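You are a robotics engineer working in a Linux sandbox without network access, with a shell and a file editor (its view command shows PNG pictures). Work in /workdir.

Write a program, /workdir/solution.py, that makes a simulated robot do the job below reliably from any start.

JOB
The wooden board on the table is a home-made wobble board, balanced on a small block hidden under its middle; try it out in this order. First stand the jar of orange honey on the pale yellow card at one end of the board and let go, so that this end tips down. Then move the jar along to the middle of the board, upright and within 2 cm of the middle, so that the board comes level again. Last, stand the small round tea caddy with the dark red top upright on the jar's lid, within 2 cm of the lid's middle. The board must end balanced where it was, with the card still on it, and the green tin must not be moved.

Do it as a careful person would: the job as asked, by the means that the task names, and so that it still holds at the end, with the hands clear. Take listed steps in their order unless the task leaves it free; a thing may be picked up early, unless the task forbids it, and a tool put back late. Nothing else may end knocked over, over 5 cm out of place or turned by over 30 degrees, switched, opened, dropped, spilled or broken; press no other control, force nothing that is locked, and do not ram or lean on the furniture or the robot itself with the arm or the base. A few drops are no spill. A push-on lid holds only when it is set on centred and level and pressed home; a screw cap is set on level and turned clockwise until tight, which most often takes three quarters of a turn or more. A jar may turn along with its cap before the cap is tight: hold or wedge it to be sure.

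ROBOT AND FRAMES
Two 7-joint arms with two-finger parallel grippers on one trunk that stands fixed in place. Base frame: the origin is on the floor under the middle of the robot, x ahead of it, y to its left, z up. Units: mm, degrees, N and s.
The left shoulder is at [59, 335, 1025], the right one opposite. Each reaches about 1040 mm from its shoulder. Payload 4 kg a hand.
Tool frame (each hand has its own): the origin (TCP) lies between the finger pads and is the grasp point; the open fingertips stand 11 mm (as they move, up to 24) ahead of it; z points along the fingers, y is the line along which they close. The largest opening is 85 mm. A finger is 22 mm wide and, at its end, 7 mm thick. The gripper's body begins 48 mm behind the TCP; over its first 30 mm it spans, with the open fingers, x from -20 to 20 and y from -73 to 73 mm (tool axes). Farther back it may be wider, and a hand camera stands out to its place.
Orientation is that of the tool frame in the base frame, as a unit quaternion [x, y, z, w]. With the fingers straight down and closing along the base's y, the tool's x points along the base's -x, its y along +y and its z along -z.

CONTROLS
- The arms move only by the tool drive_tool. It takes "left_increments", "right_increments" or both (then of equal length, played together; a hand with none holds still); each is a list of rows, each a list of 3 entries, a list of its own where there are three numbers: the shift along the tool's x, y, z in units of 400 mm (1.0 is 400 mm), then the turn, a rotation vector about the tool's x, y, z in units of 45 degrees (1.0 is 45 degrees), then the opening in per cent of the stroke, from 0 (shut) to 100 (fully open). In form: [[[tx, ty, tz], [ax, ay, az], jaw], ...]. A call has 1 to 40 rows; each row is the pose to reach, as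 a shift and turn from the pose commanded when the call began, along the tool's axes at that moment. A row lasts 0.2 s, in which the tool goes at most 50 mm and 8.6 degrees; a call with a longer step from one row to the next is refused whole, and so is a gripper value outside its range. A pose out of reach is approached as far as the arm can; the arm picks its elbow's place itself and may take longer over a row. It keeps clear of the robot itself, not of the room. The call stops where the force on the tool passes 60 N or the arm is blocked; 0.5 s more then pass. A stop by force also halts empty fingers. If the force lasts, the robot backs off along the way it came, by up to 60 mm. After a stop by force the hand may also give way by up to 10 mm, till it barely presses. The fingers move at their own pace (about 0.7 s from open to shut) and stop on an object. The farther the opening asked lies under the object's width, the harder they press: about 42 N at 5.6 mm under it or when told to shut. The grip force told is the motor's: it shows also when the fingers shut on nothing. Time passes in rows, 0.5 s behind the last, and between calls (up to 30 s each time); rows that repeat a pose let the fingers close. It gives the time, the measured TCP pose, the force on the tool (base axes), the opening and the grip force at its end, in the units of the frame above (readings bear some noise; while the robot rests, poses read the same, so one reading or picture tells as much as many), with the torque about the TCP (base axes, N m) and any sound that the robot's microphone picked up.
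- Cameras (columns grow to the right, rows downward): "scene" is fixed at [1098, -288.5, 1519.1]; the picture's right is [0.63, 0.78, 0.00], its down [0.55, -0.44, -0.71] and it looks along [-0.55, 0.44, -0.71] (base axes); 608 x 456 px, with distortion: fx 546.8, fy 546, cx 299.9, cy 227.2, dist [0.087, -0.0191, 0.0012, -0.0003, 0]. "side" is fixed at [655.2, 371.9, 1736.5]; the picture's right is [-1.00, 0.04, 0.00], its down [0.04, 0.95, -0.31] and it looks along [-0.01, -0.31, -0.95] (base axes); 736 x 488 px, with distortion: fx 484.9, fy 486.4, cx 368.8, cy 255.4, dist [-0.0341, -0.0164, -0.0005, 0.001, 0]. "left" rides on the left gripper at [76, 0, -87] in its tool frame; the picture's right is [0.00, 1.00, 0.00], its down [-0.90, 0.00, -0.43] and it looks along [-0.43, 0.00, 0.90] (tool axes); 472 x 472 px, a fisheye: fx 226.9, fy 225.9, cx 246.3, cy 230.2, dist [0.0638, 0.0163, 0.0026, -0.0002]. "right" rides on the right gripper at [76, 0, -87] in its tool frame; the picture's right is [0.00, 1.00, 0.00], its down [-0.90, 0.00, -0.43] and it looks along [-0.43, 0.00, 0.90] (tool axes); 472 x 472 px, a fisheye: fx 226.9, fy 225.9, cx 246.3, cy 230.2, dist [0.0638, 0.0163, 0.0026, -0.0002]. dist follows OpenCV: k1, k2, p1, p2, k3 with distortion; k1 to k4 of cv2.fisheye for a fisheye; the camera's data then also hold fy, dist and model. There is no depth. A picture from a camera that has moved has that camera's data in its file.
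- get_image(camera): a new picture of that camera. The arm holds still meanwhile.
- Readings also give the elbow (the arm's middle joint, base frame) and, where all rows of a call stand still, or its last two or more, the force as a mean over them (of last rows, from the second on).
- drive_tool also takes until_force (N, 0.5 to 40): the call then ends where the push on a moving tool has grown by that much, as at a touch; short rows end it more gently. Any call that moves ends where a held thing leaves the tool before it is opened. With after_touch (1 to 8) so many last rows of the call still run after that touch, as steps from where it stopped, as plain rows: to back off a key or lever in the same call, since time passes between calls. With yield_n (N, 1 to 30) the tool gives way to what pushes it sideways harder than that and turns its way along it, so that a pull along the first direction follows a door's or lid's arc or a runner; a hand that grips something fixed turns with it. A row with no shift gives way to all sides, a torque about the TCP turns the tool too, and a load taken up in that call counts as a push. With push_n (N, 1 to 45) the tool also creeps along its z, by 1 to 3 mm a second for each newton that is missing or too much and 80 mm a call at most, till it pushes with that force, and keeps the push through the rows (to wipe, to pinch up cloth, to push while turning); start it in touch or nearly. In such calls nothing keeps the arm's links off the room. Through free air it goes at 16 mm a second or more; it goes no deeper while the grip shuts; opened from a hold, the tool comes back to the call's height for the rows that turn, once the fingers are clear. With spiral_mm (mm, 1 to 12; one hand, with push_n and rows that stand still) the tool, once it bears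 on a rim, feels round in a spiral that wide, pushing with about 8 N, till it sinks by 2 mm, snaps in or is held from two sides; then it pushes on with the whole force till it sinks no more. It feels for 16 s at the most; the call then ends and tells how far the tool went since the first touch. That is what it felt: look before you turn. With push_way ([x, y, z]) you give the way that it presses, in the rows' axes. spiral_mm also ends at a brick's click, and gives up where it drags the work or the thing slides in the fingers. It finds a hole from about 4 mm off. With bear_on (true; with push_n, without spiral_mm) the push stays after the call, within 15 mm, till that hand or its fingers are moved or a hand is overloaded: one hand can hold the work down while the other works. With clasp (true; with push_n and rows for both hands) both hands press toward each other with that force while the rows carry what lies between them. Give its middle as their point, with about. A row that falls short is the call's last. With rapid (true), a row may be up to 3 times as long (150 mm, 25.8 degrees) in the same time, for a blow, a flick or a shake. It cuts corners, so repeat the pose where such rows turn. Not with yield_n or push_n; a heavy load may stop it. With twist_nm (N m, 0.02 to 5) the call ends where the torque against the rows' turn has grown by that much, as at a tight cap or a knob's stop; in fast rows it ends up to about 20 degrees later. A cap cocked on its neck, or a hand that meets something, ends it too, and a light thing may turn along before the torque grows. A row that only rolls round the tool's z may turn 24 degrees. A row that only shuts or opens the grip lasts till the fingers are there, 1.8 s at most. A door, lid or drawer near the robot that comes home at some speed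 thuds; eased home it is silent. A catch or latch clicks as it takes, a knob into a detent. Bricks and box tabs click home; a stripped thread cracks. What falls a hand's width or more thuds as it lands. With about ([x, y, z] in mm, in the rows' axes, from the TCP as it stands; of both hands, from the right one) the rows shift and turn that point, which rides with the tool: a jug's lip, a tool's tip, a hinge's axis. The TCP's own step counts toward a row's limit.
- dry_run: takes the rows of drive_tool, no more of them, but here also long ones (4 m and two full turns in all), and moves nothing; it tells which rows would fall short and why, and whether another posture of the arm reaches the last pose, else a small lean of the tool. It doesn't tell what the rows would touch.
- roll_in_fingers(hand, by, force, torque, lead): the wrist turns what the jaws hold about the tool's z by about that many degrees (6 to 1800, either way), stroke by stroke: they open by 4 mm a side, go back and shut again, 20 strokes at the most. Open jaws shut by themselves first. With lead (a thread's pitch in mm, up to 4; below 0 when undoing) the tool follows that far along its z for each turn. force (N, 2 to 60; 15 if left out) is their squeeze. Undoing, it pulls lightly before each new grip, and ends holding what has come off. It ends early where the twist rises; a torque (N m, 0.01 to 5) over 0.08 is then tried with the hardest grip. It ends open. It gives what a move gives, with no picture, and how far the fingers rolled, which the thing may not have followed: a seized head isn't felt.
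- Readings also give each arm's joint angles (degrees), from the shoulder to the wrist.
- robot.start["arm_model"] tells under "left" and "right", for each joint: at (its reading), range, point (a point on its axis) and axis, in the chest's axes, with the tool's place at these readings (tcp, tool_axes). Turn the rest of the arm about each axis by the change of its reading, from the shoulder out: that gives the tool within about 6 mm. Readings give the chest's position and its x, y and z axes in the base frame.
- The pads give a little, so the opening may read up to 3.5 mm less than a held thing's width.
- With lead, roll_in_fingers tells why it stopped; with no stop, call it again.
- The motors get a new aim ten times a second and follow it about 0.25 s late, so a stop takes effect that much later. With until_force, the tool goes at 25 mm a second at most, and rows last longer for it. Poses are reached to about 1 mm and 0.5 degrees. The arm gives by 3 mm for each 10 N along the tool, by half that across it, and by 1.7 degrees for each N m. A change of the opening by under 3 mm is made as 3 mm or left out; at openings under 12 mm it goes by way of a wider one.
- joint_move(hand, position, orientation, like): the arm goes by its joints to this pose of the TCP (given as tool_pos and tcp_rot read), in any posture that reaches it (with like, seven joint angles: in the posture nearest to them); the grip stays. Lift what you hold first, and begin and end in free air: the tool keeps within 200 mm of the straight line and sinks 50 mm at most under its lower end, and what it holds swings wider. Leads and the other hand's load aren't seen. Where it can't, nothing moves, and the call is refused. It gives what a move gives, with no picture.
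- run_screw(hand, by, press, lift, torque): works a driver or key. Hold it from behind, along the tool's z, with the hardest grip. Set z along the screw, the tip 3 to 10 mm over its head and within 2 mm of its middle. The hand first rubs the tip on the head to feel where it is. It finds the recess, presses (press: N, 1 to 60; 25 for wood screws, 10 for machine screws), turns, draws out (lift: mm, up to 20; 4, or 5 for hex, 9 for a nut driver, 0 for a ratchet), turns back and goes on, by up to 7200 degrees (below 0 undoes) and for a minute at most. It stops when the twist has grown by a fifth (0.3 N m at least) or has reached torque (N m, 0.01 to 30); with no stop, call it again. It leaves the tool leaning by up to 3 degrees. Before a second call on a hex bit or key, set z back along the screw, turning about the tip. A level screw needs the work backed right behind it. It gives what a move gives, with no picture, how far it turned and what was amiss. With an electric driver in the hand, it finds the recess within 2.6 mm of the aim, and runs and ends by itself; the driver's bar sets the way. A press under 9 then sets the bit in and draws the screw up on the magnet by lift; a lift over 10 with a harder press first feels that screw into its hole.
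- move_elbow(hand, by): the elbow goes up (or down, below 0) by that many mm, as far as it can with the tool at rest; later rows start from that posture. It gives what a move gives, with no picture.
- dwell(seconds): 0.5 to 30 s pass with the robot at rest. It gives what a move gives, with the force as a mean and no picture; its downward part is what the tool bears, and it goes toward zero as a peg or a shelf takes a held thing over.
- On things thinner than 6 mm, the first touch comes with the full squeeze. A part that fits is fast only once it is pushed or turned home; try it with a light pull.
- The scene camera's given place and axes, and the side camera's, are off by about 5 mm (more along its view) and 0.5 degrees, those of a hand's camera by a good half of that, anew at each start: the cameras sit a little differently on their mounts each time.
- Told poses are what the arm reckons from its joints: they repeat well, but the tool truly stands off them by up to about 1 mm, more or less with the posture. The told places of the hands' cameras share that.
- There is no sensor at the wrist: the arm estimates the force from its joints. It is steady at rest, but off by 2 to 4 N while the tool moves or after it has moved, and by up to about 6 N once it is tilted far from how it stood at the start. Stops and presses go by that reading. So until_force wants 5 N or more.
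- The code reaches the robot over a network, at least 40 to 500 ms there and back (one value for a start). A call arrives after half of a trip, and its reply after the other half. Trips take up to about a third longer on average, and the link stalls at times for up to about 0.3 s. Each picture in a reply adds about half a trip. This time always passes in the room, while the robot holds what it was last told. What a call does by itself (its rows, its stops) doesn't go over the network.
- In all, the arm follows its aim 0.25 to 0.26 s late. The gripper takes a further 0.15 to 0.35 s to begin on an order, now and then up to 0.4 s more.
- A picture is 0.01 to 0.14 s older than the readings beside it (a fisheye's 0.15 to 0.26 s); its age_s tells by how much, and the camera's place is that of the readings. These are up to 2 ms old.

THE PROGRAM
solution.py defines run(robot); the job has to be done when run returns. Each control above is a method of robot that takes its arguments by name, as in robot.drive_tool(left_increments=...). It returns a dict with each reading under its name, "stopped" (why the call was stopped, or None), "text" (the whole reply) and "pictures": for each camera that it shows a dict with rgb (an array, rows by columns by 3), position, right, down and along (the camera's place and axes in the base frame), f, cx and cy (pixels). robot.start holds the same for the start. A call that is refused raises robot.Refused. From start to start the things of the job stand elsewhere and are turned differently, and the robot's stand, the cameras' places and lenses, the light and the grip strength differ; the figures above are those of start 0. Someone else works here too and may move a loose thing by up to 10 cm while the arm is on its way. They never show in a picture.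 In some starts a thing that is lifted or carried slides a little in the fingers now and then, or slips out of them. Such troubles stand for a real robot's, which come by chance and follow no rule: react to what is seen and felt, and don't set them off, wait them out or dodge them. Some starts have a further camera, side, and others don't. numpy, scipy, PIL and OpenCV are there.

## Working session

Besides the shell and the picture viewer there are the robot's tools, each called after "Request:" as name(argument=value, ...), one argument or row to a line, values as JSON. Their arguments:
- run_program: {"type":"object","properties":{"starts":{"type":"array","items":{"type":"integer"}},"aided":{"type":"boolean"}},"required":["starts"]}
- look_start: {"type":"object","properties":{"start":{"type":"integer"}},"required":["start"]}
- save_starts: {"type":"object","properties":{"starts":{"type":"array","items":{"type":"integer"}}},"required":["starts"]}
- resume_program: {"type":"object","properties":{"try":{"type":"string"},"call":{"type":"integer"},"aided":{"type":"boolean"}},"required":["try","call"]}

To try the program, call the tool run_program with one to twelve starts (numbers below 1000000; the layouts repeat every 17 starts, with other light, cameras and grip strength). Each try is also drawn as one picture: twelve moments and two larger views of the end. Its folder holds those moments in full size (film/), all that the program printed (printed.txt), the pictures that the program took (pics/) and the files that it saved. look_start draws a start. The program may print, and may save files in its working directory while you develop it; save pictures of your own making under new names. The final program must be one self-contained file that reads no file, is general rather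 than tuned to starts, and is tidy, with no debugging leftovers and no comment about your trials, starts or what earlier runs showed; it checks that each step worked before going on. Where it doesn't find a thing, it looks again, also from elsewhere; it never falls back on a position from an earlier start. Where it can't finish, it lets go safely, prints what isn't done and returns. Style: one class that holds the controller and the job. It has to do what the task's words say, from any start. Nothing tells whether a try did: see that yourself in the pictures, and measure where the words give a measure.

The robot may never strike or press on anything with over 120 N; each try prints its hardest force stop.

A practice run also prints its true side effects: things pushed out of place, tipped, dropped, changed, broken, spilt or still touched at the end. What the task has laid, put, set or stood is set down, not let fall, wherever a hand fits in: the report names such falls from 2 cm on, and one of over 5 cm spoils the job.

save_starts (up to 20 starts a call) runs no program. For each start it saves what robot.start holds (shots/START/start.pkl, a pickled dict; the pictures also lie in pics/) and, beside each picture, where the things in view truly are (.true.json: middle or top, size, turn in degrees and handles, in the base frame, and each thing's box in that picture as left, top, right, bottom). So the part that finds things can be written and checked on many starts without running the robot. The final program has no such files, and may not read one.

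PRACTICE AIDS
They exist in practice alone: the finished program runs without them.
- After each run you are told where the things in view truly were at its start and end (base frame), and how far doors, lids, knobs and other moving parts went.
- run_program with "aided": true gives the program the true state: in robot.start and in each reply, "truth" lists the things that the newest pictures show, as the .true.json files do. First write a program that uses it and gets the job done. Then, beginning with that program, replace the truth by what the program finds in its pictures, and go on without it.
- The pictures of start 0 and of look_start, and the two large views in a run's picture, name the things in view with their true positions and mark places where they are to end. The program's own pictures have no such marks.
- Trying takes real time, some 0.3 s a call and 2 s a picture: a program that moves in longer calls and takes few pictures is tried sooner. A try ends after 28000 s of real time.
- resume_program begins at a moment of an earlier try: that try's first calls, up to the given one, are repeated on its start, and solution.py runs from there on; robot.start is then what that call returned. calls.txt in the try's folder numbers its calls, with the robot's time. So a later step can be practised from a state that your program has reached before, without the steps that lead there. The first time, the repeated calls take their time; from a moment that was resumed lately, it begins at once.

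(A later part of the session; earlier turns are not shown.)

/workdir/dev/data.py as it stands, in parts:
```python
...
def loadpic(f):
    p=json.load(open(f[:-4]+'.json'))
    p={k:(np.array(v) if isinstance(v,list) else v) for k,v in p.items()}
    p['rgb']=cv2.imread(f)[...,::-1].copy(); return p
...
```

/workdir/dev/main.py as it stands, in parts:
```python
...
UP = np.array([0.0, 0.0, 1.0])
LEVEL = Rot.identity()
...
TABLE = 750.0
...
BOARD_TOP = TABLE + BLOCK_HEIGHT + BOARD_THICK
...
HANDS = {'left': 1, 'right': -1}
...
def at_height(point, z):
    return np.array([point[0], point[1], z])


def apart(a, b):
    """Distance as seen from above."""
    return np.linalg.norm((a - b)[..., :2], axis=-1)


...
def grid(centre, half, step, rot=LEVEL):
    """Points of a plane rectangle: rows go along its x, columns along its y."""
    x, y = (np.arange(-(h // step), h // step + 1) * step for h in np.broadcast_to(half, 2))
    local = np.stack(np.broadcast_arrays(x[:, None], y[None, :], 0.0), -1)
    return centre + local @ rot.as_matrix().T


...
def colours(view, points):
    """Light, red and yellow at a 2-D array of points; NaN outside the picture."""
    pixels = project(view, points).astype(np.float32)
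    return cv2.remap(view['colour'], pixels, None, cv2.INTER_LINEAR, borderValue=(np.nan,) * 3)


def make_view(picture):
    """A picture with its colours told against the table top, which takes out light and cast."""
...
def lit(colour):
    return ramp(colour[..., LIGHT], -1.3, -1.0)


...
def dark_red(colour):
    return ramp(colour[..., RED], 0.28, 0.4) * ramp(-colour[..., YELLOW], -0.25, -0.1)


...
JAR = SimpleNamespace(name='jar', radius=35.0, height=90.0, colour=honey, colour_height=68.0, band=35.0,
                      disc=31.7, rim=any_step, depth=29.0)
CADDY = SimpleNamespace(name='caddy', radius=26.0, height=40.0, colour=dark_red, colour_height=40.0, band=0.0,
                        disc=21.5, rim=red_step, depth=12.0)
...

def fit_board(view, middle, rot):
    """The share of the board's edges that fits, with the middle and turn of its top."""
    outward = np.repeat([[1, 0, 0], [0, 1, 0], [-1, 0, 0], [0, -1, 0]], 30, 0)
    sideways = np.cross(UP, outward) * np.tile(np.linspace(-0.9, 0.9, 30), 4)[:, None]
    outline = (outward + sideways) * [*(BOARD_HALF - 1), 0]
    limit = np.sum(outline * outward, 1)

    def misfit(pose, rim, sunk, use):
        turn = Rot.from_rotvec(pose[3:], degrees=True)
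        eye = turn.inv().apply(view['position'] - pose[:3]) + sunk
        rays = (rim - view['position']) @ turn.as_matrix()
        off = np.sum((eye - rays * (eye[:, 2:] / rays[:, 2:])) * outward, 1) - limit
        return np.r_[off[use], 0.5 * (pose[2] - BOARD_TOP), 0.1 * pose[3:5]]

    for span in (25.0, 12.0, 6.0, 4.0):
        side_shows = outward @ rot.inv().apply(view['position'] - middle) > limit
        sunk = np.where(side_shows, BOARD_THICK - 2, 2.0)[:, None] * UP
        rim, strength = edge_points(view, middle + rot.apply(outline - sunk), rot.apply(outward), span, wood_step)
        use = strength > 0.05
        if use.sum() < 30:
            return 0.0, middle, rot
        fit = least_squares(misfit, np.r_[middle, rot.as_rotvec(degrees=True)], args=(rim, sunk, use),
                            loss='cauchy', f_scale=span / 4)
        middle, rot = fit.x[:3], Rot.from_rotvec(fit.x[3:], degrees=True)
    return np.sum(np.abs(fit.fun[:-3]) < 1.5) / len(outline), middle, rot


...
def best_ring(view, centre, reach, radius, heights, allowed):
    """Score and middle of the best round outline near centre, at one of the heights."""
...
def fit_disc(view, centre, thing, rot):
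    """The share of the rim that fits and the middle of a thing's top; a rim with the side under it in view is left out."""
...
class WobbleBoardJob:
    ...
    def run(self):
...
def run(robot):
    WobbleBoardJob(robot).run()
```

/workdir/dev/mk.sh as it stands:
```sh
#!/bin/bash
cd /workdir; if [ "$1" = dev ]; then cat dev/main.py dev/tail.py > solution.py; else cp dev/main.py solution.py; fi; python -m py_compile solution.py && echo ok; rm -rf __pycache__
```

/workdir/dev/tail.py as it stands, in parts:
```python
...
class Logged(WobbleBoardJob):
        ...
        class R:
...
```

Request:
run_program(
  starts=[2,5,6,7,8,9,11,12],
  aided=true,
)

```text
start 2: the program ran to its end; ended at 143 s after 113 calls; force stops 0; side effects: none; picture: runs/009_start2/film.png
truly, at the start (base frame, mm): sealed jar of orchard honey middle [695.0, -262.0, 795.0], turned 45.0 degrees; time card 11 middle [798.0, -69.0, 778.0], turned 33.0 degrees; bread board middle [780.0, 0.0, 771.0], turned 180.0 degrees; caddy of black tea middle [777.0, 284.0, 770.0], turned -68.0 degrees
truly, at the end (base frame, mm): sealed jar of orchard honey middle [779.0, 3.0, 823.0], turned 50.0 degrees; time card 11 middle [798.0, -69.0, 778.0], turned 33.0 degrees; bread board middle [780.0, 0.0, 771.0], turned 180.0 degrees; caddy of black tea middle [780.0, 6.0, 888.0], turned -60.0 degrees; tin of peas middle [950.0, -401.0, 805.0], turned 180.0 degrees
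Done.

start 5: the program ran to its end; ended at 108 s after 94 calls; force stops 0; side effects: none; picture: runs/009_start5/film.png
truly, at the start (base frame, mm): sealed jar of orchard honey middle [723.0, -288.0, 795.0], turned 177.0 degrees; time card 11 middle [751.0, -104.0, 778.0], turned -173.0 degrees; bread board middle [780.0, -50.0, 771.0], turned 180.0 degrees; caddy of black tea middle [625.0, 157.0, 770.0], turned 50.0 degrees
truly, at the end (base frame, mm): sealed jar of orchard honey middle [779.0, -48.0, 824.0], turned 177.0 degrees; time card 11 middle [751.0, -104.0, 778.0], turned -173.0 degrees; bread board middle [780.0, -50.0, 771.0], turned 179.0 degrees; caddy of black tea middle [778.0, -47.0, 889.0], turned 50.0 degrees; tin of peas middle [950.0, -428.0, 805.0], turned 180.0 degrees
Done.

start 6: the program ran to its end; ended at 114 s after 101 calls; force stops 0; side effects: none; picture: runs/009_start6/film.png
truly, at the start (base frame, mm): sealed jar of orchard honey middle [673.0, -171.0, 795.0], turned 39.0 degrees; time card 11 middle [780.0, -30.0, 778.0], turned -90.0 degrees; bread board middle [780.0, 50.0, 771.0], turned 180.0 degrees; caddy of black tea middle [720.0, 337.0, 770.0], turned 0.0 degrees
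truly, at the end (base frame, mm): sealed jar of orchard honey middle [781.0, 51.0, 823.0], turned 39.0 degrees; time card 11 middle [781.0, -30.0, 778.0], turned -90.0 degrees; bread board middle [780.0, 50.0, 771.0], turned -180.0 degrees; caddy of black tea middle [784.0, 50.0, 888.0], turned 4.0 degrees; tin of peas middle [950.0, -361.0, 805.0], turned 180.0 degrees
Done.

start 7: the program ran to its end; ended at 127 s after 113 calls; force stops 0; side effects: none; picture: runs/009_start7/film.png
truly, at the start (base frame, mm): sealed jar of orchard honey middle [611.0, -307.0, 795.0], turned -82.0 degrees; time card 11 middle [771.0, -95.0, 778.0], turned -173.0 degrees; bread board middle [780.0, -50.0, 771.0], turned -180.0 degrees; caddy of black tea middle [582.0, -55.0, 770.0], turned -147.0 degrees
truly, at the end (base frame, mm): sealed jar of orchard honey middle [779.0, -47.0, 824.0], turned -79.0 degrees; time card 11 middle [771.0, -94.0, 778.0], turned -174.0 degrees; bread board middle [781.0, -49.0, 771.0], turned 179.0 degrees; caddy of black tea middle [778.0, -47.0, 889.0], turned -146.0 degrees; tin of peas middle [883.0, -350.0, 805.0], turned -180.0 degrees
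Done.

start 8: the program ran to its end; ended at 130 s after 106 calls; force stops 0; side effects: none; picture: runs/009_start8/film.png
truly, at the start (base frame, mm): sealed jar of orchard honey middle [761.0, -364.0, 795.0], turned -54.0 degrees; time card 11 middle [748.0, -71.0, 778.0], turned 32.0 degrees; bread board middle [780.0, 0.0, 771.0], turned -180.0 degrees; caddy of black tea middle [834.0, 291.0, 770.0], turned -14.0 degrees
truly, at the end (base frame, mm): sealed jar of orchard honey middle [779.0, 2.0, 823.0], turned -51.0 degrees; time card 11 middle [748.0, -62.0, 778.0], turned 32.0 degrees; bread board middle [780.0, -1.0, 771.0], turned 180.0 degrees; caddy of black tea middle [779.0, 2.0, 888.0], turned -14.0 degrees; tin of peas middle [950.0, -336.0, 805.0], turned -180.0 degrees
Done.

start 9: the program ran to its end; ended at 151 s after 102 calls; force stops 0; side effects: none; picture: runs/009_start9/film.png
truly, at the start (base frame, mm): sealed jar of orchard honey middle [637.0, -353.0, 795.0], turned 146.0 degrees; time card 11 middle [754.0, -88.0, 778.0], turned -159.0 degrees; bread board middle [780.0, -50.0, 771.0], turned 180.0 degrees; caddy of black tea middle [686.0, 357.0, 770.0], turned -161.0 degrees
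truly, at the end (base frame, mm): sealed jar of orchard honey middle [779.0, -47.0, 824.0], turned 145.0 degrees; time card 11 middle [754.0, -88.0, 778.0], turned -160.0 degrees; bread board middle [780.0, -50.0, 771.0], turned 179.0 degrees; caddy of black tea middle [777.0, -47.0, 889.0], turned -154.0 degrees
Done.

start 11: the program ran to its end; ended at 166 s after 113 calls; force stops 0; side effects: none; picture: runs/009_start11/film.png
truly, at the start (base frame, mm): sealed jar of orchard honey middle [673.0, -282.0, 795.0], turned -13.0 degrees; time card 11 middle [765.0, -89.0, 778.0], turned 55.0 degrees; bread board middle [780.0, -50.0, 771.0], turned 180.0 degrees; caddy of black tea middle [621.0, -50.0, 770.0], turned 172.0 degrees
truly, at the end (base frame, mm): sealed jar of orchard honey middle [779.0, -47.0, 824.0], turned -15.0 degrees; time card 11 middle [765.0, -88.0, 778.0], turned 55.0 degrees; bread board middle [780.0, -49.0, 771.0], turned 180.0 degrees; caddy of black tea middle [780.0, -44.0, 888.0], turned 159.0 degrees
Trouble: the right hand fell short: stopped in row 4 (right hand): the held thing left the tool; the commanded pose is now the measured one.
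Done.

start 12: the program ran to its end; ended at 133 s after 98 calls; force stops 0; side effects: none; picture: runs/009_start12/film.png
truly, at the start (base frame, mm): sealed jar of orchard honey middle [739.0, -212.0, 795.0], turned -100.0 degrees; time card 11 middle [821.0, -2.0, 778.0], turned 22.0 degrees; bread board middle [780.0, 50.0, 771.0], turned 180.0 degrees; caddy of black tea middle [538.0, 451.0, 770.0], turned -45.0 degrees
truly, at the end (base frame, mm): sealed jar of orchard honey middle [778.0, 53.0, 824.0], turned -93.0 degrees; time card 11 middle [818.0, -2.0, 778.0], turned 25.0 degrees; bread board middle [779.0, 51.0, 771.0], turned -179.0 degrees; caddy of black tea middle [779.0, 56.0, 889.0], turned -45.0 degrees; tin of peas middle [876.0, -250.0, 805.0], turned 180.0 degrees
Done.
```

```bash
cd /workdir; cat > dev/brief.sh <<'E'
#!/bin/bash
for d in "$@"; do echo "== $d"; grep -h -B2 -E "SLID|TROUBLE|None true" $d/out.txt | grep -v '^--' | sed 's/  */ /g' | cut -c1-150 | awk '!/SLID/{a[n++]=$0} /SLID/{v=$3; if (v-last>2.5||v-last<-2.5){for(i=(n>2?n-2:0);i<n;i++)print a[i]; print}; last=v; n=0} /TROUBLE|None true/{for(i=(n>3?n-3:0);i<n;i++)print a[i]; n=0}'; done
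E
chmod +x dev/brief.sh; dev/brief.sh runs/009_start*; grep -h "see#" runs/009_start8/out.txt | sed 's/  */ /g' | cut -c1-100 | head -40
```

```text
== runs/009_start11
 86.0 r carry_to [768.3 -76.2 848. ] w 66.8 2.0 F [-1.5, -0.2, 1.6] 
 86.0 see#29 jar [767.6 -75.9 869.1] err [0.6 0.1 1.1] tilt 1 
 86.0 SLID 8.0
 119.6 see#39 caddy [619.6 -50. 797.8] err [-1.4 0. 1.8] tilt 0 
 121.9 r carry_to [619.6 -49.6 911.4] w 38.4 0.1 F [-0.9, 1.8, 0.3] stopped in row 4 (right 
 121.9 TROUBLE the right hand fell short: stopped in row 4 (right hand): the held thing left the tool; the commanded pose is now the measured one
== runs/009_start12
 80.2 r carry_to [805.4 7.2 847.5] w 70.0 3.3 F [0.5, -2.1, 1.6] 
 80.2 see#28 jar [800.1 3.9 865.9] err [ 2.1 -3.1 0.9] tilt 6 
 80.2 SLID 10.9
== runs/009_start2
 123.3 l carry_to [649.1 174.1 785.8] w 50.8 34.1 F [-0.2, 1.9, 0.2] 
 123.3 see#45 caddy [658.7 170.6 790.3] err [-1.3 -0.4 0.3] tilt 0 
 123.3 SLID 7.3
 129.4 l carry_to [769.7 7.8 919.1] w 50.0 34.3 F [-0.2, 1.6, 0.6] 
 129.4 see#48 caddy [778.7 4.6 916.1] err [-1.3 -0.4 0.1] tilt 1 
 129.4 SLID 15.2
== runs/009_start5
== runs/009_start6
 95.3 l carry_to [652.2 190.7 785.1] w 49.9 22.6 F [0.4, 1.0, 2.9] 
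 95.3 see#39 caddy [655.8 190.4 791.5] err [-1.2 0.4 1.5] tilt 0 
 95.3 SLID 5.4
== runs/009_start7
 109.1 r carry_to [648.5 -51.3 787.2] w 51.2 34.4 F [-1.3, 0.4, 4.4] 
 109.1 see#46 caddy [637.6 -57.3 790.7] err [-0.4 0.7 0.7] tilt 0 
 109.1 SLID 8.8
== runs/009_start8
 76.3 r carry_to [771.5 -15.3 848. ] w 66.8 21.2 F [1.2, 1.4, 0.5] 
 76.3 see#30 jar [768.3 -16.4 867.8] err [ 1.3 1.6 -0.2] tilt 1 
 76.3 SLID 9.6
 111.9 l carry_to [677.4 172.5 783.9] w 52.0 20.4 F [-1.4, 1.3, -0.3] 
 111.9 see#42 caddy [680.1 170.9 792. ] err [-0.9 -0.1 2. ] tilt 0 
 111.9 SLID 3.7
== runs/009_start9
 90.8 r carry_to [753.8 -92.9 844.5] w 70.3 25.5 F [0.4, -0.5, 0.0] 
 90.8 see#30 jar [751.5 -94.9 867.5] err [-0.5 -1.9 0.5] tilt 3 
 90.8 SLID 5.9
 25.4 see#8 jar [ 760.8 -362.7 837.7] err [-0.2 1.3 -2.3] tilt 0 
 27.4 see#9 jar [ 760.5 -363.4 836.4] err [-0.5 0.6 -3.6] tilt 0 
 29.0 see#10 jar [ 761.1 -362.6 838.1] err [ 0.1 1.4 -1.9] tilt 0 
 33.4 see#11 jar [ 761.8 -362.2 840.1] err [0.8 1.8 0.1] tilt 0 
 35.3 see#12 jar [ 761.8 -361.4 840.1] err [0.8 1.6 0.1] tilt 0 
 36.9 see#13 jar [ 762.3 -360.9 847.1] err [0.3 2.1 0.1] tilt 0 
 39.0 see#14 jar [ 742.8 -178.6 848.4] err [-0.2 1.4 -0.6] tilt 0 
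 40.2 see#15 jar [ 744.7 -177.7 876.3] err [ 0.7 1.3 -0.7] tilt 0 
 41.6 see#16 jar [ 745.3 -159.3 878.2] err [0.3 1.7 0.2] tilt 0 
 43.2 see#17 jar [ 745.5 -141.6 876.2] err [0.5 1.4 0.2] tilt 0 
 45.4 see#18 jar [ 746.3 -124. 877.8] err [ 0.3 2. -0.2] tilt 0 
 46.8 see#19 jar [ 746.6 -105.7 876.3] err [0.6 1.3 0.3] tilt 0 
 48.2 see#20 jar [748.4 -87.5 876.6] err [ 0.4 1.5 -0.4] tilt 0 
 50.3 see#21 jar [747.3 -69.6 875.7] err [ 0.3 1.4 -0.3] tilt 0 
 59.1 see#22 jar [745.9 -73.5 873. ] err [-2.1 1.5 11. ] tilt 7 
 60.9 see#23 jar [747.9 -79.5 858.8] err [-0.1 -4.5 -3.2] tilt 7 
 63.1 see#24 jar [747.4 -78.5 859.1] err [-0.6 -3.5 -2.9] tilt 7 
 67.5 see#25 jar [748.2 -78.2 861.3] err [ 0.2 -3.2 -0.7] tilt 7 
 69.2 see#26 jar [748. -77.8 861.6] err [ 0. -3.8 -0.4] tilt 7 
 71.6 see#27 jar [749.8 -67.1 875.8] err [ 0.8 0.9 -0.2] tilt 1 
 73.2 see#28 jar [757.2 -52.1 876.3] err [1.2 0.9 0.3] tilt 1 
 74.9 see#29 jar [765.3 -33. 875.3] err [1.3 1. 0.3] tilt 1 
 76.3 see#30 jar [768.3 -16.4 867.8] err [ 1.3 1.6 -0.2] tilt 1 
 77.9 see#31 jar [772.2 -17.3 874.5] err [ 1.2 1.7 -0.5] tilt 1 
 79.7 see#32 jar [780.2 1.7 876.9] err [ 1.2 1.7 -0.1] tilt 1 
 89.0 see#33 jar [776.6 1.7 874.3] err [-2.4 -0.3 6.3] tilt 1 
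 94.6 see#34 caddy [832.8 290.6 784.8] err [-1.2 -0.4 -5.2] tilt 0 
 99.8 see#36 caddy [751.5 333.5 786.5] err [-3.5 1.5 -3.5] tilt 0 
 101.4 see#37 caddy [753.7 332.8 785. ] err [-1.3 0.8 -5. ] tilt 0 
 103.2 see#38 caddy [753.6 332. 791.9] err [-1.4 0. 1.9] tilt 0 
 106.6 see#39 caddy [753.9 332. 791.8] err [-1.1 -0. 1.8] tilt 0 
 108.5 see#40 caddy [753.9 331.7 791.7] err [-1.1 -0.3 1.7] tilt 0 
 109.9 see#41 caddy [752.9 331.3 797.5] err [-1.1 -0.7 1.5] tilt 0 
 111.9 see#42 caddy [680.1 170.9 792. ] err [-0.9 -0.1 2. ] tilt 0 
 113.2 see#43 caddy [678.4 169.9 797.5] err [-1.6 -0.1 1.5] tilt 0 
 115.0 see#44 caddy [679.8 171.2 924.1] err [-1.2 0.2 2.1] tilt 1 
 117.7 see#45 caddy [779. 2.5 923.1] err [-1. -0.5 2.1] tilt 0 
 127.5 see#46 caddy [779. 2.5 907.9] err [-0. 0.5 -0.1] tilt 1 
```

```bash
cd /workdir; cat > dev/e5.py <<'E'
import sys,time,glob; sys.path.insert(0,'dev')
from data import run,loadpic
from main import *
np.set_printoptions(precision=2,suppress=True,linewidth=160)
rng=np.random.default_rng(0); res={}
for d in sorted(glob.glob('runs/009_*')+glob.glob('runs/008_*')):
    for n,l in enumerate(run(d)):
        h=l['cam']
        if h not in HANDS or l['tag'] not in('view_board','reach_round'): continue
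        v=make_view(loadpic(l['file'])); R=Rot.from_quat(l['st'][h+'_tcp_rot']); v['position']+=R.apply(l['off'])
        T=l['truth']; tops={k:np.array(o['centre'])+UP*o['size'][2]/2 for k,o in T.items()}
        for th in(JAR,CADDY):
            if th.name=='jar' and tops['caddy'][2]>880: continue
            floors=[TABLE,BOARD_TOP-8,BOARD_TOP]+[BOARD_TOP+90]*(th is CADDY)
            hs=[f+th.height for f in floors if f+th.height<v['position'][2]-50]
            near=at_height(v['position'],hs[0]); t=tops[th.name]
            for pos in(0,1):
                if pos and apart(t,near)>150: continue
                def allowed(p):
                    red=cv2.blur(dark_red(colours(v,p)),(25,25)); ok=((red>.3)==(th is CADDY))
                    if 'tin' in tops: ok&=apart(p,tops['tin'])>45
                    return ok&((apart(p,t)>60) if not pos else True)
                sc,c=best_ring(v,near,200 if l['tag']=='view_board' else 130,th.disc,hs,allowed)
                sh,c2=fit_disc(v,c,th,LEVEL)
                inside=np.nanmean(lit(colours(v,grid(c2,th.disc*.7,2))))
                res.setdefault((th.name,l['tag'],pos),[]).append((sc,sh,inside,c2[2]-c[2],apart(c2,t),d[5:],n+1))
for k,r in sorted(res.items()):
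    a=np.array([x[:5] for x in r]); print(k,len(r)); print(np.percentile(a,[0,5,50,95,100],axis=0).T)
    if k[2]==0: print([ (np.array(x[:5]),*x[5:]) for x in r if x[0]>.35 and x[1]>.6][:6])
    else: print([ (np.array(x[:5]),*x[5:]) for x in r if x[0]<.5 or x[1]<.75 or x[4]>10][:6])
E
python dev/e5.py 2>&1 | grep -v Warn
```

```text
Traceback (most recent call last):
  File "/workdir/dev/e5.py", line 7, in <module>
    for n,l in enumerate(run(d)):
                         ~~~^^^
  File "/workdir/dev/main.py", line 800, in run
    WobbleBoardJob(robot).run()
    ~~~~~~~~~~~~~~^^^^^^^
  File "/workdir/dev/main.py", line 334, in __init__
    self.readings = robot.start
                    ^^^^^^^^^^^
AttributeError: 'str' object has no attribute 'start'
```

```bash
cd /workdir; sed -i 's/^from main import \*/from main import *\nfrom data import run/' dev/e5.py; wc -l dev/main.py; python dev/e5.py 2>&1 | grep -v Warn | sed 's/array//g; s/  */ /g'
```

```text
800 dev/main.py
Traceback (most recent call last):
 File "/workdir/dev/e5.py", line 17, in <module>
 near=at_height(v['position'],hs[0]); t=tops[th.name]
 ~~^^^
IndexError: list index out of range
```

```bash
cd /workdir; sed -i "s/^            near=at_height/            if not hs: continue\n            near=at_height/" dev/e5.py; python dev/e5.py 2>&1 | grep -v Warn | sed 's/array//g; s/  */ /g'
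```

```text
('caddy', 'reach_round', 0) 115
[[ 0. 0. 0. 0. 0.31]
 [ 0. 0. 0. 1. 1. ]
 [ 0. 0. 1. 1. 1. ]
 [-59.8 -4.56 0. 189.87 289.7 ]
 [ 1.39 1.87 290.2 697.72 753.85]]
[]
('caddy', 'reach_round', 1) 40
[[ 0. 0.93 0.95 0.96 0.96]
 [ 0. 0.97 1. 1. 1. ]
 [ 0.59 0.72 0.87 0.99 1. ]
 [-25.95 -23.41 -0.16 1.88 2.26]
 [ 0.38 0.73 1.44 2.69 110.75]]
[(([ 0. , 0. , 1. , 0. , 110.75]), '009_start8', 35)]
('caddy', 'view_board', 0) 42
[[ 0. 0. 0.1 0.48 0.5 ]
 [ 0. 0. 0.1 0.46 0.96]
 [ 0. 0.7 0.99 1. 1. ]
 [-119.22 -91.05 0. 108.17 291.07]
 [ 3.02 32.86 99.33 430.93 471.15]]
[(([ 0.5 , 0.96, 0.89, -119.22, 3.02]), '009_start7', 7), (([ 0.43, 0.92, 1. , 112.61, 3.04]), '009_start7', 50)]
('caddy', 'view_board', 1) 17
[[ 0.93 0.93 0.97 0.98 0.99]
 [ 0.92 0.96 1. 1. 1. ]
 [ 0.83 0.85 0.9 0.99 1. ]
 [-30.61 -29.53 -1.33 0.54 1.21]
 [ 0.35 0.36 2.11 7.47 7.83]]
[]
('jar', 'reach_round', 0) 110
[[ 0.27 0.29 0.38 0.46 0.53]
 [ 0. 0.25 0.53 0.69 0.75]
 [ 0. 0.04 1. 1. 1. ]
 [-32.32 -15.49 0.59 29.03 148.11]
 [ 39.06 56.09 113.56 377.2 517.56]]
[(([ 0.37, 0.67, 0.11, 9.21, 93.34]), '008_start1', 27), (([ 0.51, 0.65, 0.35, -19.9 , 368.34]), '008_start1', 34), (([ 0.4 , 0.65, 1. , -16.94, 130.72]), '008_start3', 24), (([ 0.39, 0.61, 0.64, 3.02, 210.91]), '008_start3', 34), (([ 0.45, 0.7 , 1. , -18.92, 92.38]), '008_start3', 41), (([ 0.45, 0.6 , 0.9 , -5.36, 108.06]), '009_start11', 24)]
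('jar', 'reach_round', 1) 78
[[ 0.47 0.52 0.84 0.92 0.93]
 [ 0.44 0.7 0.95 1. 1. ]
 [ 0.65 0.72 0.93 1. 1. ]
 [-3.67 -2.71 0.88 5.63 8.2 ]
 [ 0.28 0.72 2.44 7.09 25.66]]
[(([0.53, 0.74, 0.76, 6.33, 3.52]), '008_start1', 28), (([0.47, 0.58, 1. , 3.74, 6.53]), '009_start11', 35), (([ 0.51, 0.53, 0.84, 0.16, 15.56]), '009_start11', 36), (([0.47, 0.67, 1. , 4.12, 6.69]), '009_start11', 41), (([ 0.52, 0.44, 0.87, 3.52, 19.6 ]), '009_start11', 42), (([0.71, 0.71, 0.65, 2.07, 2.09]), '009_start6', 12)]
('jar', 'view_board', 0) 32
[[ 0.37 0.38 0.43 0.48 0.49]
 [ 0. 0.22 0.59 0.73 0.93]
 [ 0. 0.01 0.99 1. 1. ]
 [-94.13 -31.52 2.94 124.58 246.9 ]
 [ 37.91 67.33 218.97 327.49 402.85]]
[(([ 0.37, 0.62, 0.03, 9.4 , 187.92]), '008_start1', 25), (([ 0.42, 0.61, 1. , 2.94, 70.27]), '008_start1', 33), (([ 0.45, 0.62, 1. , -0.99, 324.53]), '008_start3', 7), (([ 0.38, 0.61, 0.21, 5.62, 205.77]), '008_start3', 23), (([ 0.39, 0.73, 0.2 , -36.07, 272.28]), '009_start11', 40), (([ 0.39, 0.68, 0.01, 10.11, 222.42]), '009_start12', 22)]
('jar', 'view_board', 1) 22
[[ 0.75 0.76 0.8 0.84 0.86]
 [ 0.87 0.89 0.96 1. 1. ]
 [ 1. 1. 1. 1. 1. ]
 [ 1.88 2.24 5.03 10.53 11.26]
 [ 0.74 0.83 2.76 5.18 5.8 ]]
[]
```

```bash
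cd /workdir; cat > dev/ed.py <<'E'
class Ed:
    def __init__(s,p='/workdir/dev/main.py'): s.p=p; s.s=open(p).read()
    def __call__(s,a,b):
        assert s.s.count(a)==1,(s.s.count(a),a); s.s=s.s.replace(a,b); open(s.p,'w').write(s.s)
E
python - <<'E'
import sys; sys.path.insert(0,'/workdir/dev')
from ed import Ed
rep=Ed()
rep('''def best_ring(view, centre, reach, radius, heights, allowed):
    """Score and middle of the best round outline near centre, at one of the heights."""
    points = grid(centre, reach + 1.5 * radius, 1.0)
    image = cv2.GaussianBlur(colours(view, points) * np.float32([1, 2, 1.5]), (0, 0), 1.0)
''','''def best_ring(view, thing, centre, reach, heights, allowed):
    """Score and middle of the best outline of a thing's round top near centre, at one of the heights."""
    radius = thing.disc
    points = grid(centre, reach + 1.5 * radius, 1.0)
    image = cv2.GaussianBlur(colours(view, points) * np.float32(thing.contrast), (0, 0), 1.0)
''')
rep('disc=31.7, rim=any_step,','disc=31.7, contrast=(1, 2, 1.5), rim=any_step,')
rep('disc=21.5, rim=red_step,','disc=21.5, contrast=(0, 1, 0), rim=red_step,')
rep('best_ring(view, near, reach, thing.disc, heights, allowed)','best_ring(view, thing, near, reach, heights, allowed)')
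rep('return top if score > 0.35 and share > 0.65 else None','return top if score + share > (1.35 if reach > 30 else 1.05) else None')
rep('< 0.06 * (eye[2] - height)','< 0.08 * (eye[2] - height)')
E
dev/mk.sh dev
```

```text
ok
```

Request:
run_program(
  starts=[17,21,27,30,31,32,33,36,40,41,43,45],
  aided=true,
)

```text
start 17: the program ran to its end; ended at 110 s after 102 calls; force stops 0; side effects: none; picture: runs/010_start17/film.png
truly, at the start (base frame, mm): sealed jar of orchard honey middle [700.0, -153.0, 795.0], turned -130.0 degrees; time card 11 middle [783.0, 0.0, 778.0], turned 137.0 degrees; bread board middle [780.0, 50.0, 771.0], turned 180.0 degrees; caddy of black tea middle [779.0, 402.0, 770.0], turned 130.0 degrees
truly, at the end (base frame, mm): sealed jar of orchard honey middle [776.0, 54.0, 824.0], turned -127.0 degrees; time card 11 middle [782.0, 0.0, 778.0], turned 137.0 degrees; bread board middle [780.0, 50.0, 771.0], turned 180.0 degrees; caddy of black tea middle [774.0, 58.0, 888.0], turned 128.0 degrees; tin of peas middle [950.0, -312.0, 805.0], turned 180.0 degrees
Done.

start 21: the program ran to its end; ended at 112 s after 92 calls; force stops 0; side effects: none; picture: runs/010_start21/film.png
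truly, at the start (base frame, mm): sealed jar of orchard honey middle [566.0, -157.0, 795.0], turned 75.0 degrees; time card 11 middle [761.0, -70.0, 778.0], turned 107.0 degrees; bread board middle [780.0, -50.0, 771.0], turned 180.0 degrees; caddy of black tea middle [752.0, 224.0, 770.0], turned 44.0 degrees
truly, at the end (base frame, mm): sealed jar of orchard honey middle [780.0, -47.0, 824.0], turned 75.0 degrees; time card 11 middle [762.0, -69.0, 778.0], turned 106.0 degrees; bread board middle [781.0, -49.0, 771.0], turned 179.0 degrees; caddy of black tea middle [783.0, -44.0, 889.0], turned 44.0 degrees; tin of peas middle [920.0, -350.0, 805.0], turned 180.0 degrees
Done.

start 27: the program ran to its end; ended at 110 s after 93 calls; force stops 0; side effects: none; picture: runs/010_start27/film.png
truly, at the start (base frame, mm): sealed jar of orchard honey middle [647.0, -266.0, 795.0], turned 46.0 degrees; time card 11 middle [796.0, -82.0, 778.0], turned -99.0 degrees; bread board middle [780.0, 0.0, 771.0], turned 180.0 degrees; caddy of black tea middle [544.0, 85.0, 770.0], turned 29.0 degrees
truly, at the end (base frame, mm): sealed jar of orchard honey middle [778.0, 1.0, 823.0], turned 49.0 degrees; time card 11 middle [796.0, -81.0, 778.0], turned -99.0 degrees; bread board middle [780.0, 0.0, 771.0], turned -180.0 degrees; caddy of black tea middle [776.0, 1.0, 888.0], turned 28.0 degrees; tin of peas middle [950.0, -392.0, 805.0], turned 180.0 degrees
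Done.

start 30: the program ran to its end; ended at 113 s after 92 calls; force stops 0; side effects: none; picture: runs/010_start30/film.png
truly, at the start (base frame, mm): sealed jar of orchard honey middle [667.0, -383.0, 795.0], turned -97.0 degrees; time card 11 middle [755.0, -130.0, 778.0], turned 74.0 degrees; bread board middle [780.0, -50.0, 771.0], turned 180.0 degrees; caddy of black tea middle [565.0, 151.0, 770.0], turned -98.0 degrees
truly, at the end (base frame, mm): sealed jar of orchard honey middle [777.0, -49.0, 823.0], turned -98.0 degrees; time card 11 middle [755.0, -130.0, 778.0], turned 74.0 degrees; bread board middle [780.0, -50.0, 771.0], turned 180.0 degrees; caddy of black tea middle [777.0, -50.0, 888.0], turned -98.0 degrees; tin of peas middle [1016.0, -350.0, 805.0], turned 180.0 degrees
Done.

start 31: the program ran to its end; ended at 109 s after 93 calls; force stops 0; side effects: none; picture: runs/010_start31/film.png
truly, at the start (base frame, mm): sealed jar of orchard honey middle [652.0, -262.0, 795.0], turned -100.0 degrees; time card 11 middle [765.0, -75.0, 778.0], turned -58.0 degrees; bread board middle [780.0, -50.0, 771.0], turned 180.0 degrees; caddy of black tea middle [672.0, 335.0, 770.0], turned -97.0 degrees
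truly, at the end (base frame, mm): sealed jar of orchard honey middle [778.0, -44.0, 824.0], turned -100.0 degrees; time card 11 middle [766.0, -74.0, 778.0], turned -58.0 degrees; bread board middle [781.0, -49.0, 771.0], turned -180.0 degrees; caddy of black tea middle [779.0, -42.0, 889.0], turned -96.0 degrees; tin of peas middle [913.0, -350.0, 805.0], turned 180.0 degrees
Done.

start 32: the program ran to its end; ended at 134 s after 114 calls; force stops 0; side effects: none; picture: runs/010_start32/film.png
truly, at the start (base frame, mm): sealed jar of orchard honey middle [747.0, -219.0, 795.0], turned -175.0 degrees; time card 11 middle [745.0, -36.0, 778.0], turned 71.0 degrees; bread board middle [780.0, 0.0, 771.0], turned -180.0 degrees; caddy of black tea middle [764.0, 497.0, 770.0], turned -138.0 degrees
truly, at the end (base frame, mm): sealed jar of orchard honey middle [780.0, 4.0, 823.0], turned -167.0 degrees; time card 11 middle [745.0, -35.0, 778.0], turned 70.0 degrees; bread board middle [781.0, 0.0, 771.0], turned 180.0 degrees; caddy of black tea middle [781.0, 5.0, 888.0], turned -138.0 degrees; tin of peas middle [950.0, -191.0, 805.0], turned -180.0 degrees
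Trouble: the jar has slid in the fingers.
Done.

start 33: the program ran to its end; ended at 122 s after 105 calls; force stops 0; side effects: none; picture: runs/010_start33/film.png
truly, at the start (base frame, mm): sealed jar of orchard honey middle [867.0, -350.0, 795.0], turned -11.0 degrees; time card 11 middle [812.0, -26.0, 778.0], turned -91.0 degrees; bread board middle [780.0, 50.0, 771.0], turned 180.0 degrees; caddy of black tea middle [603.0, 534.0, 770.0], turned -155.0 degrees
truly, at the end (base frame, mm): sealed jar of orchard honey middle [780.0, 48.0, 823.0], turned -21.0 degrees; time card 11 middle [812.0, -26.0, 778.0], turned -91.0 degrees; bread board middle [780.0, 50.0, 771.0], turned 180.0 degrees; caddy of black tea middle [781.0, 46.0, 888.0], turned -155.0 degrees; tin of peas middle [950.0, -208.0, 805.0], turned 180.0 degrees
Done.

start 36: the program ran to its end; ended at 101 s after 93 calls; force stops 0; side effects: none; picture: runs/010_start36/film.png
truly, at the start (base frame, mm): sealed jar of orchard honey middle [695.0, -262.0, 795.0], turned 45.0 degrees; time card 11 middle [798.0, -69.0, 778.0], turned 33.0 degrees; bread board middle [780.0, 0.0, 771.0], turned 180.0 degrees; caddy of black tea middle [777.0, 284.0, 770.0], turned -68.0 degrees
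truly, at the end (base frame, mm): sealed jar of orchard honey middle [777.0, 1.0, 823.0], turned 46.0 degrees; time card 11 middle [798.0, -69.0, 778.0], turned 33.0 degrees; bread board middle [780.0, 0.0, 771.0], turned -180.0 degrees; caddy of black tea middle [777.0, 1.0, 888.0], turned -63.0 degrees; tin of peas middle [950.0, -401.0, 805.0], turned 180.0 degrees
Done.

start 40: the program ran to its end; ended at 121 s after 94 calls; force stops 0; side effects: none; picture: runs/010_start40/film.png
truly, at the start (base frame, mm): sealed jar of orchard honey middle [673.0, -171.0, 795.0], turned 39.0 degrees; time card 11 middle [780.0, -30.0, 778.0], turned -90.0 degrees; bread board middle [780.0, 50.0, 771.0], turned 180.0 degrees; caddy of black tea middle [720.0, 337.0, 770.0], turned 0.0 degrees
truly, at the end (base frame, mm): sealed jar of orchard honey middle [780.0, 49.0, 823.0], turned 51.0 degrees; time card 11 middle [780.0, -30.0, 778.0], turned -90.0 degrees; bread board middle [780.0, 50.0, 771.0], turned -180.0 degrees; caddy of black tea middle [779.0, 49.0, 888.0], turned 0.0 degrees; tin of peas middle [950.0, -361.0, 805.0], turned 180.0 degrees
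Done.

start 41: the program ran to its end; ended at 105 s after 101 calls; force stops 0; side effects: none; picture: runs/010_start41/film.png
truly, at the start (base frame, mm): sealed jar of orchard honey middle [611.0, -307.0, 795.0], turned -82.0 degrees; time card 11 middle [771.0, -95.0, 778.0], turned -173.0 degrees; bread board middle [780.0, -50.0, 771.0], turned 180.0 degrees; caddy of black tea middle [582.0, -55.0, 770.0], turned -147.0 degrees; tin of peas middle [883.0, -350.0, 805.0], turned 180.0 degrees
truly, at the end (base frame, mm): sealed jar of orchard honey middle [781.0, -45.0, 824.0], turned -83.0 degrees; time card 11 middle [774.0, -93.0, 778.0], turned -174.0 degrees; bread board middle [784.0, -49.0, 771.0], turned 179.0 degrees; caddy of black tea middle [778.0, -45.0, 889.0], turned -152.0 degrees; tin of peas middle [883.0, -350.0, 805.0], turned 180.0 degrees
Done.

start 43: the program ran to its end; ended at 101 s after 98 calls; force stops 0; side effects: none; picture: runs/010_start43/film.png
truly, at the start (base frame, mm): sealed jar of orchard honey middle [637.0, -353.0, 795.0], turned 146.0 degrees; time card 11 middle [754.0, -88.0, 778.0], turned -159.0 degrees; bread board middle [780.0, -50.0, 771.0], turned 180.0 degrees; caddy of black tea middle [686.0, 357.0, 770.0], turned -161.0 degrees
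truly, at the end (base frame, mm): sealed jar of orchard honey middle [777.0, -48.0, 824.0], turned 146.0 degrees; time card 11 middle [754.0, -87.0, 778.0], turned -160.0 degrees; bread board middle [781.0, -50.0, 771.0], turned 179.0 degrees; caddy of black tea middle [777.0, -47.0, 889.0], turned -148.0 degrees
Done.

start 45: the program ran to its end; ended at 97 s after 92 calls; force stops 0; side effects: none; picture: runs/010_start45/film.png
truly, at the start (base frame, mm): sealed jar of orchard honey middle [673.0, -282.0, 795.0], turned -13.0 degrees; time card 11 middle [765.0, -89.0, 778.0], turned 55.0 degrees; bread board middle [780.0, -50.0, 771.0], turned 180.0 degrees; caddy of black tea middle [621.0, -50.0, 770.0], turned 172.0 degrees
truly, at the end (base frame, mm): sealed jar of orchard honey middle [780.0, -45.0, 824.0], turned -13.0 degrees; time card 11 middle [766.0, -88.0, 778.0], turned 55.0 degrees; bread board middle [781.0, -49.0, 771.0], turned 180.0 degrees; caddy of black tea middle [783.0, -43.0, 888.0], turned 173.0 degrees
Done.
```

```bash
cd /workdir; cat > dev/summ.py <<'E'
import sys,json,re,numpy as np
for d in sys.argv[1:]:
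    L=json.load(open(d+'/log.json')); B=[l['truth'] for l in L if l['tag']=='view_board']; o=d.split('_start')[1]+':'
    c=lambda T,k:np.array(T[k]['centre'][:2])
    tip=[T for T in B if T['board']['tilt']>=5 and T['jar']['centre'][2]>810]
    if tip:
        T=tip[0]; a=np.radians(T['card']['yaw']); e=c(T,'jar')-c(T,'card'); e[1]+=5.2*np.sign(c(T,'board')[1]-c(T,'jar')[1])
        o+=' card(%.0f,%.0f) lev %.0f'%(e@[np.cos(a),np.sin(a)],e@[-np.sin(a),np.cos(a)],abs(c(T,'board')[1]-c(T,'jar')[1])-5.2)
    else: o+=' NO TIP'
    T=B[-1]; o+=' | mid %.0f lid %.0f z%d tilt %d/%d moved %.0f/%.0f'%(np.linalg.norm(c(T,'jar')-c(T,'board')),np.linalg.norm(c(T,'jar')-c(T,'caddy')),T['caddy']['centre'][2],T['board']['tilt'],T['caddy']['tilt'],np.linalg.norm(c(T,'board')-c(B[0],'board')),np.linalg.norm(c(T,'card')-c(B[0],'card')))
    ev=[]; last=0; thing=''
    for line in open(d+'/out.txt'):
        w=line.split()
        if 'set_jaw' in line: last=0
        if 'see#' in line: thing=w[2]; pos=re.findall(r'[-\d.]+',line.split('[')[1])[:3] if '[' in line else ''
        if 'SLID' in line and float(w[2])-last>3: ev.append('%s slid %.0f'%(thing[0],float(w[2])-last)); last=float(w[2])
        if 'TROUBLE' in line: ev.append('T@%s '%w[0]+('lost' if 'left the tool' in line else ' '.join(w[3:9])))
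    print(o,'| looks',len(B),'|','; '.join(ev))
E
python dev/summ.py runs/009_* runs/010_*
```

```text
11: card(0,2) lev 39 | mid 2 lid 3 z888 tilt 0/2 moved 1/1 | looks 5 | j slid 8; T@121.9 lost
12: card(-10,-2) lev 58 | mid 2 lid 3 z889 tilt 0/2 moved 1/3 | looks 4 | j slid 11
2: card(-0,3) lev 67 | mid 3 lid 3 z888 tilt 0/1 moved 0/0 | looks 4 | c slid 7; c slid 8
5: card(2,-2) lev 52 | mid 2 lid 1 z889 tilt 0/0 moved 0/0 | looks 4 | 
6: card(-5,-1) lev 75 | mid 1 lid 3 z888 tilt 0/0 moved 0/1 | looks 4 | c slid 5
7: card(2,1) lev 46 | mid 3 lid 1 z889 tilt 0/0 moved 1/1 | looks 4 | c slid 9
8: card(-0,-1) lev 69 | mid 3 lid 0 z888 tilt 0/1 moved 1/9 | looks 4 | j slid 10; c slid 4
9: card(1,3) lev 42 | mid 3 lid 2 z889 tilt 0/0 moved 0/0 | looks 4 | j slid 6
17: card(1,-1) lev 49 | mid 6 lid 4 z888 tilt 0/2 moved 0/1 | looks 4 | 
21: card(-7,2) lev 29 | mid 2 lid 4 z889 tilt 0/0 moved 1/1 | looks 4 | 
27: card(0,2) lev 83 | mid 2 lid 2 z888 tilt 0/0 moved 0/1 | looks 4 | 
30: card(-1,1) lev 81 | mid 3 lid 1 z888 tilt 0/0 moved 0/0 | looks 4 | 
31: card(-3,-6) lev 27 | mid 6 lid 2 z889 tilt 0/0 moved 1/1 | looks 4 | 
32: card(-5,-12) lev 46 | mid 4 lid 1 z888 tilt 0/1 moved 1/1 | looks 5 | j slid 12; T@35.3 jar has slid in the fingers
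33: card(-3,-3) lev 73 | mid 2 lid 2 z888 tilt 0/0 moved 0/0 | looks 4 | j slid 10
36: card(1,3) lev 66 | mid 3 lid 0 z888 tilt 0/1 moved 0/0 | looks 4 | 
40: card(-3,0) lev 77 | mid 1 lid 1 z888 tilt 0/0 moved 0/0 | looks 4 | 
41: card(-1,-4) lev 42 | mid 5 lid 3 z889 tilt 0/0 moved 4/4 | looks 4 | c slid 8
43: card(-2,-2) lev 37 | mid 4 lid 1 z889 tilt 0/0 moved 1/1 | looks 4 | c slid 6; c slid 4
45: card(2,-0) lev 39 | mid 4 lid 4 z888 tilt 0/2 moved 1/1 | looks 4 | 
```

```bash
cd /workdir; grep -n -B6 -A8 -m1 "feel_down.*stopped" runs/010_start31/out.txt | sed 's/  */ /g' | cut -c1-170; grep -m1 BOARD runs/010_start31/out.txt; grep -h BOARD runs/010_*/out.txt | sed 's/  */ /g' | awk 'NR%4==1||1' | python -c "
import sys,re,numpy as np
E=[]
for l in sys.stdin:
    n=[float(x) for x in re.findall(r'-?\d+\.?\d*',l)]
    if n[-1]==0: E.append([n[1]-n[7],n[2]-n[8],n[3]-778,n[4],n[5]])
print(np.round(np.mean(E,0),1),np.round(np.std(E,0),1),np.abs(E).max(0))"
```

```text
33- 42.0 r carry_to [ 747.7 -116.1 846.1] w 68.0 24.7 F [-2.0, 0.6, -4.6] 
34- 42.0 see#20 jar [ 748.3 -115.5 876.1] err [0.3 0.5 2.1] tilt 0 
35- 43.6 r carry_to [753.4 -98.2 845.9] w 68.0 24.6 F [-2.0, 0.8, -4.1] 
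36- 43.6 see#21 jar [754.4 -97.1 876.4] err [0.4 0.9 1.4] tilt 0 
37- 45.1 r carry_to [760. -80.1 846.5] w 68.0 24.8 F [-1.3, 0.9, -4.8] 
38- 45.1 see#22 jar [760.8 -78.8 876.3] err [0.8 1.2 1.3] tilt 0 
39: 47.9 r feel_down [759.6 -84.8 838.6] w 68.0 24.9 F [-1.6, -0.2, -0.4] stopped in row 9 (right 
40- 49.6 r feel_down [759.3 -85.2 837.9] w 68.0 24.4 F [-2.1, 0.4, -2.0] stopped in row 5 (right 
41- 51.1 r set_jaw [759.7 -83.8 837.2] w 85.1 0.0 F [-2.0, 1.5, -0.1] 
42- 52.5 r set_down [759. -90.9 896.2] w 85.1 0.0 F [-0.7, 2.2, 0.1] 
43- 53.6 r rise [758.8 -90.9 960.2] w 85.1 0.1 F [-2.0, 1.1, -0.8] 
44- 54.8 r travel [694.8 -79.3 969.9] w 85.1 0.0 F [-1.8, 2.2, 1.4] 
45- 54.8 BOARD [778.5 -47. 778.4] [ 6.9 -1.8 -0. ] ([781.0, -50.0, 772.0], 180.0, 7)
46- 54.8 see#23 jar [756.9 -84.8 874.3] err [-3.1 -2.8 7.3] tilt 7 
47- 54.8 NEXT the jar does not balance the board in its middle {'jar': ([760.0, -82.0, 822.0], 7), 'card': ([766.0, -76.0, 777.0], 7), 'caddy': ([672.0, 335.0, 770.0], 0)
  16.9 BOARD [778.2 -46.1 778.1] [ 0.1 -1.2  0. ] ([780.0, -50.0, 771.0], 180.0, 0)
[-1.3  1.1 -0.4 -0.1 -0.8] [1.4 1.6 1.2 0.5 0.5] [5.4 4.4 3.  1.9 1.6]
```

```bash
cd /workdir; cat > dev/e6.py <<'E'
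import sys,time,glob; sys.path.insert(0,'dev')
import numpy as np, data
np.set_printoptions(precision=1,suppress=True,linewidth=160,sign=' ')
src=open('dev/main.py').read(); M={}; exec(src,M); V=[]
for d in sorted(glob.glob('runs/009_*')+glob.glob('runs/010_*')):
    for l in data.run(d):
        if l['tag']=='view_board':
            h=l['cam']; v=M['make_view'](data.loadpic(l['file'])); R=M['Rot'].from_quat(l['st'][h+'_tcp_rot']); v['position']+=R.apply(l['off']); V.append((v,l['truth']['board'],h))
for inset,sunk in((1,2),(0,4),(.5,4),(0,6),(0,8),(1,5)):
    M={}; exec(src.replace('BOARD_HALF - 1)',f'BOARD_HALF - {inset})').replace('BOARD_THICK - 2, 2.0',f'BOARD_THICK - {min(sunk,7)}, {sunk}'),M); E={}
    for v,T,h in V:
        rot=M['Rot'].from_rotvec([6.6*(T['tilt']>3),0,0],degrees=True); top=np.array(T['centre'])+rot.apply([0,0,7])
        q,m,r=M['fit_board'](v,top,rot); E.setdefault((h,T['tilt']>3),[]).append([*(m-top),*(r*rot.inv()).as_rotvec(degrees=True)[:2],q*10])
    print(inset,sunk)
    for k,e in sorted(E.items()): print('  ',k,len(e),np.mean(e,0),np.std(e,0),np.min(e,0)[-1].round(1))
E
python dev/e6.py
```

```text
1 2
   ('left', False) 24 [-1.5  0.3 -0.5  0.4 -0.6  8.5] [ 1.5  1.3  1.3  0.5  0.3  0.5] 7.7
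   ('right', False) 38 [-1.4  1.7 -0.6 -0.3 -0.9  8.7] [ 1.1  1.4  1.   0.3  0.4  0.9] 7.0
   ('right', True) 20 [-1.4  1.4  0.2 -0.2 -0.8  7.6] [ 1.3  1.4  1.1  0.3  0.5  0.5] 6.8
0 4
   ('left', False) 24 [-0.8  0.2 -1.2  0.2 -0.3  8.5] [ 1.5  1.3  1.3  0.3  0.3  0.6] 7.7
   ('right', False) 38 [-0.7  1.8 -1.4 -0.2 -0.6  8.7] [ 1.1  1.3  1.   0.2  0.4  0.9] 7.0
   ('right', True) 20 [-0.7  1.7 -0.7 -0.2 -0.5  7.7] [ 1.3  1.3  1.1  0.3  0.5  0.6] 7.0
0.5 4
   ('left', False) 24 [-1.1  0.2  0.2  0.3 -0.5  8.5] [ 1.5  1.3  1.3  0.4  0.3  0.5] 7.7
   ('right', False) 38 [-1.1  1.8 -0.1 -0.3 -0.8  8.7] [ 1.1  1.3  1.   0.2  0.3  0.9] 7.0
   ('right', True) 20 [-1.1  1.4  0.7 -0.2 -0.7  7.7] [ 1.3  1.3  1.1  0.3  0.5  0.6] 7.0
0 6
   ('left', False) 24 [-0.8  0.2  0.8  0.2 -0.3  8.5] [ 1.5  1.3  1.3  0.3  0.3  0.5] 7.7
   ('right', False) 38 [-0.7  1.8  0.5 -0.2 -0.6  8.7] [ 1.1  1.3  1.   0.3  0.3  0.9] 7.0
   ('right', True) 20 [-0.7  1.5  1.2 -0.2 -0.5  7.7] [ 1.3  1.3  1.1  0.3  0.5  0.6] 7.0
0 8
   ('left', False) 24 [-0.8  0.2  2.7  0.2 -0.3  8.5] [ 1.5  1.3  1.3  0.3  0.3  0.5] 7.7
   ('right', False) 38 [-0.7  1.9  2.5 -0.2 -0.6  8.7] [ 1.1  1.3  1.   0.2  0.4  0.9] 7.0
   ('right', True) 20 [-0.7  1.3  3.2 -0.2 -0.5  7.7] [ 1.3  1.3  1.1  0.3  0.5  0.6] 7.0
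1 5
   ('left', False) 24 [-1.5  0.2  2.5  0.3 -0.6  8.5] [ 1.5  1.3  1.3  0.4  0.3  0.5] 7.7
   ('right', False) 38 [-1.4  1.7  2.3 -0.3 -1.   8.7] [ 1.1  1.3  1.   0.3  0.4  0.9] 7.0
   ('right', True) 20 [-1.5  1.1  3.2 -0.2 -0.8  7.7] [ 1.3  1.4  1.1  0.3  0.5  0.6] 6.9
```

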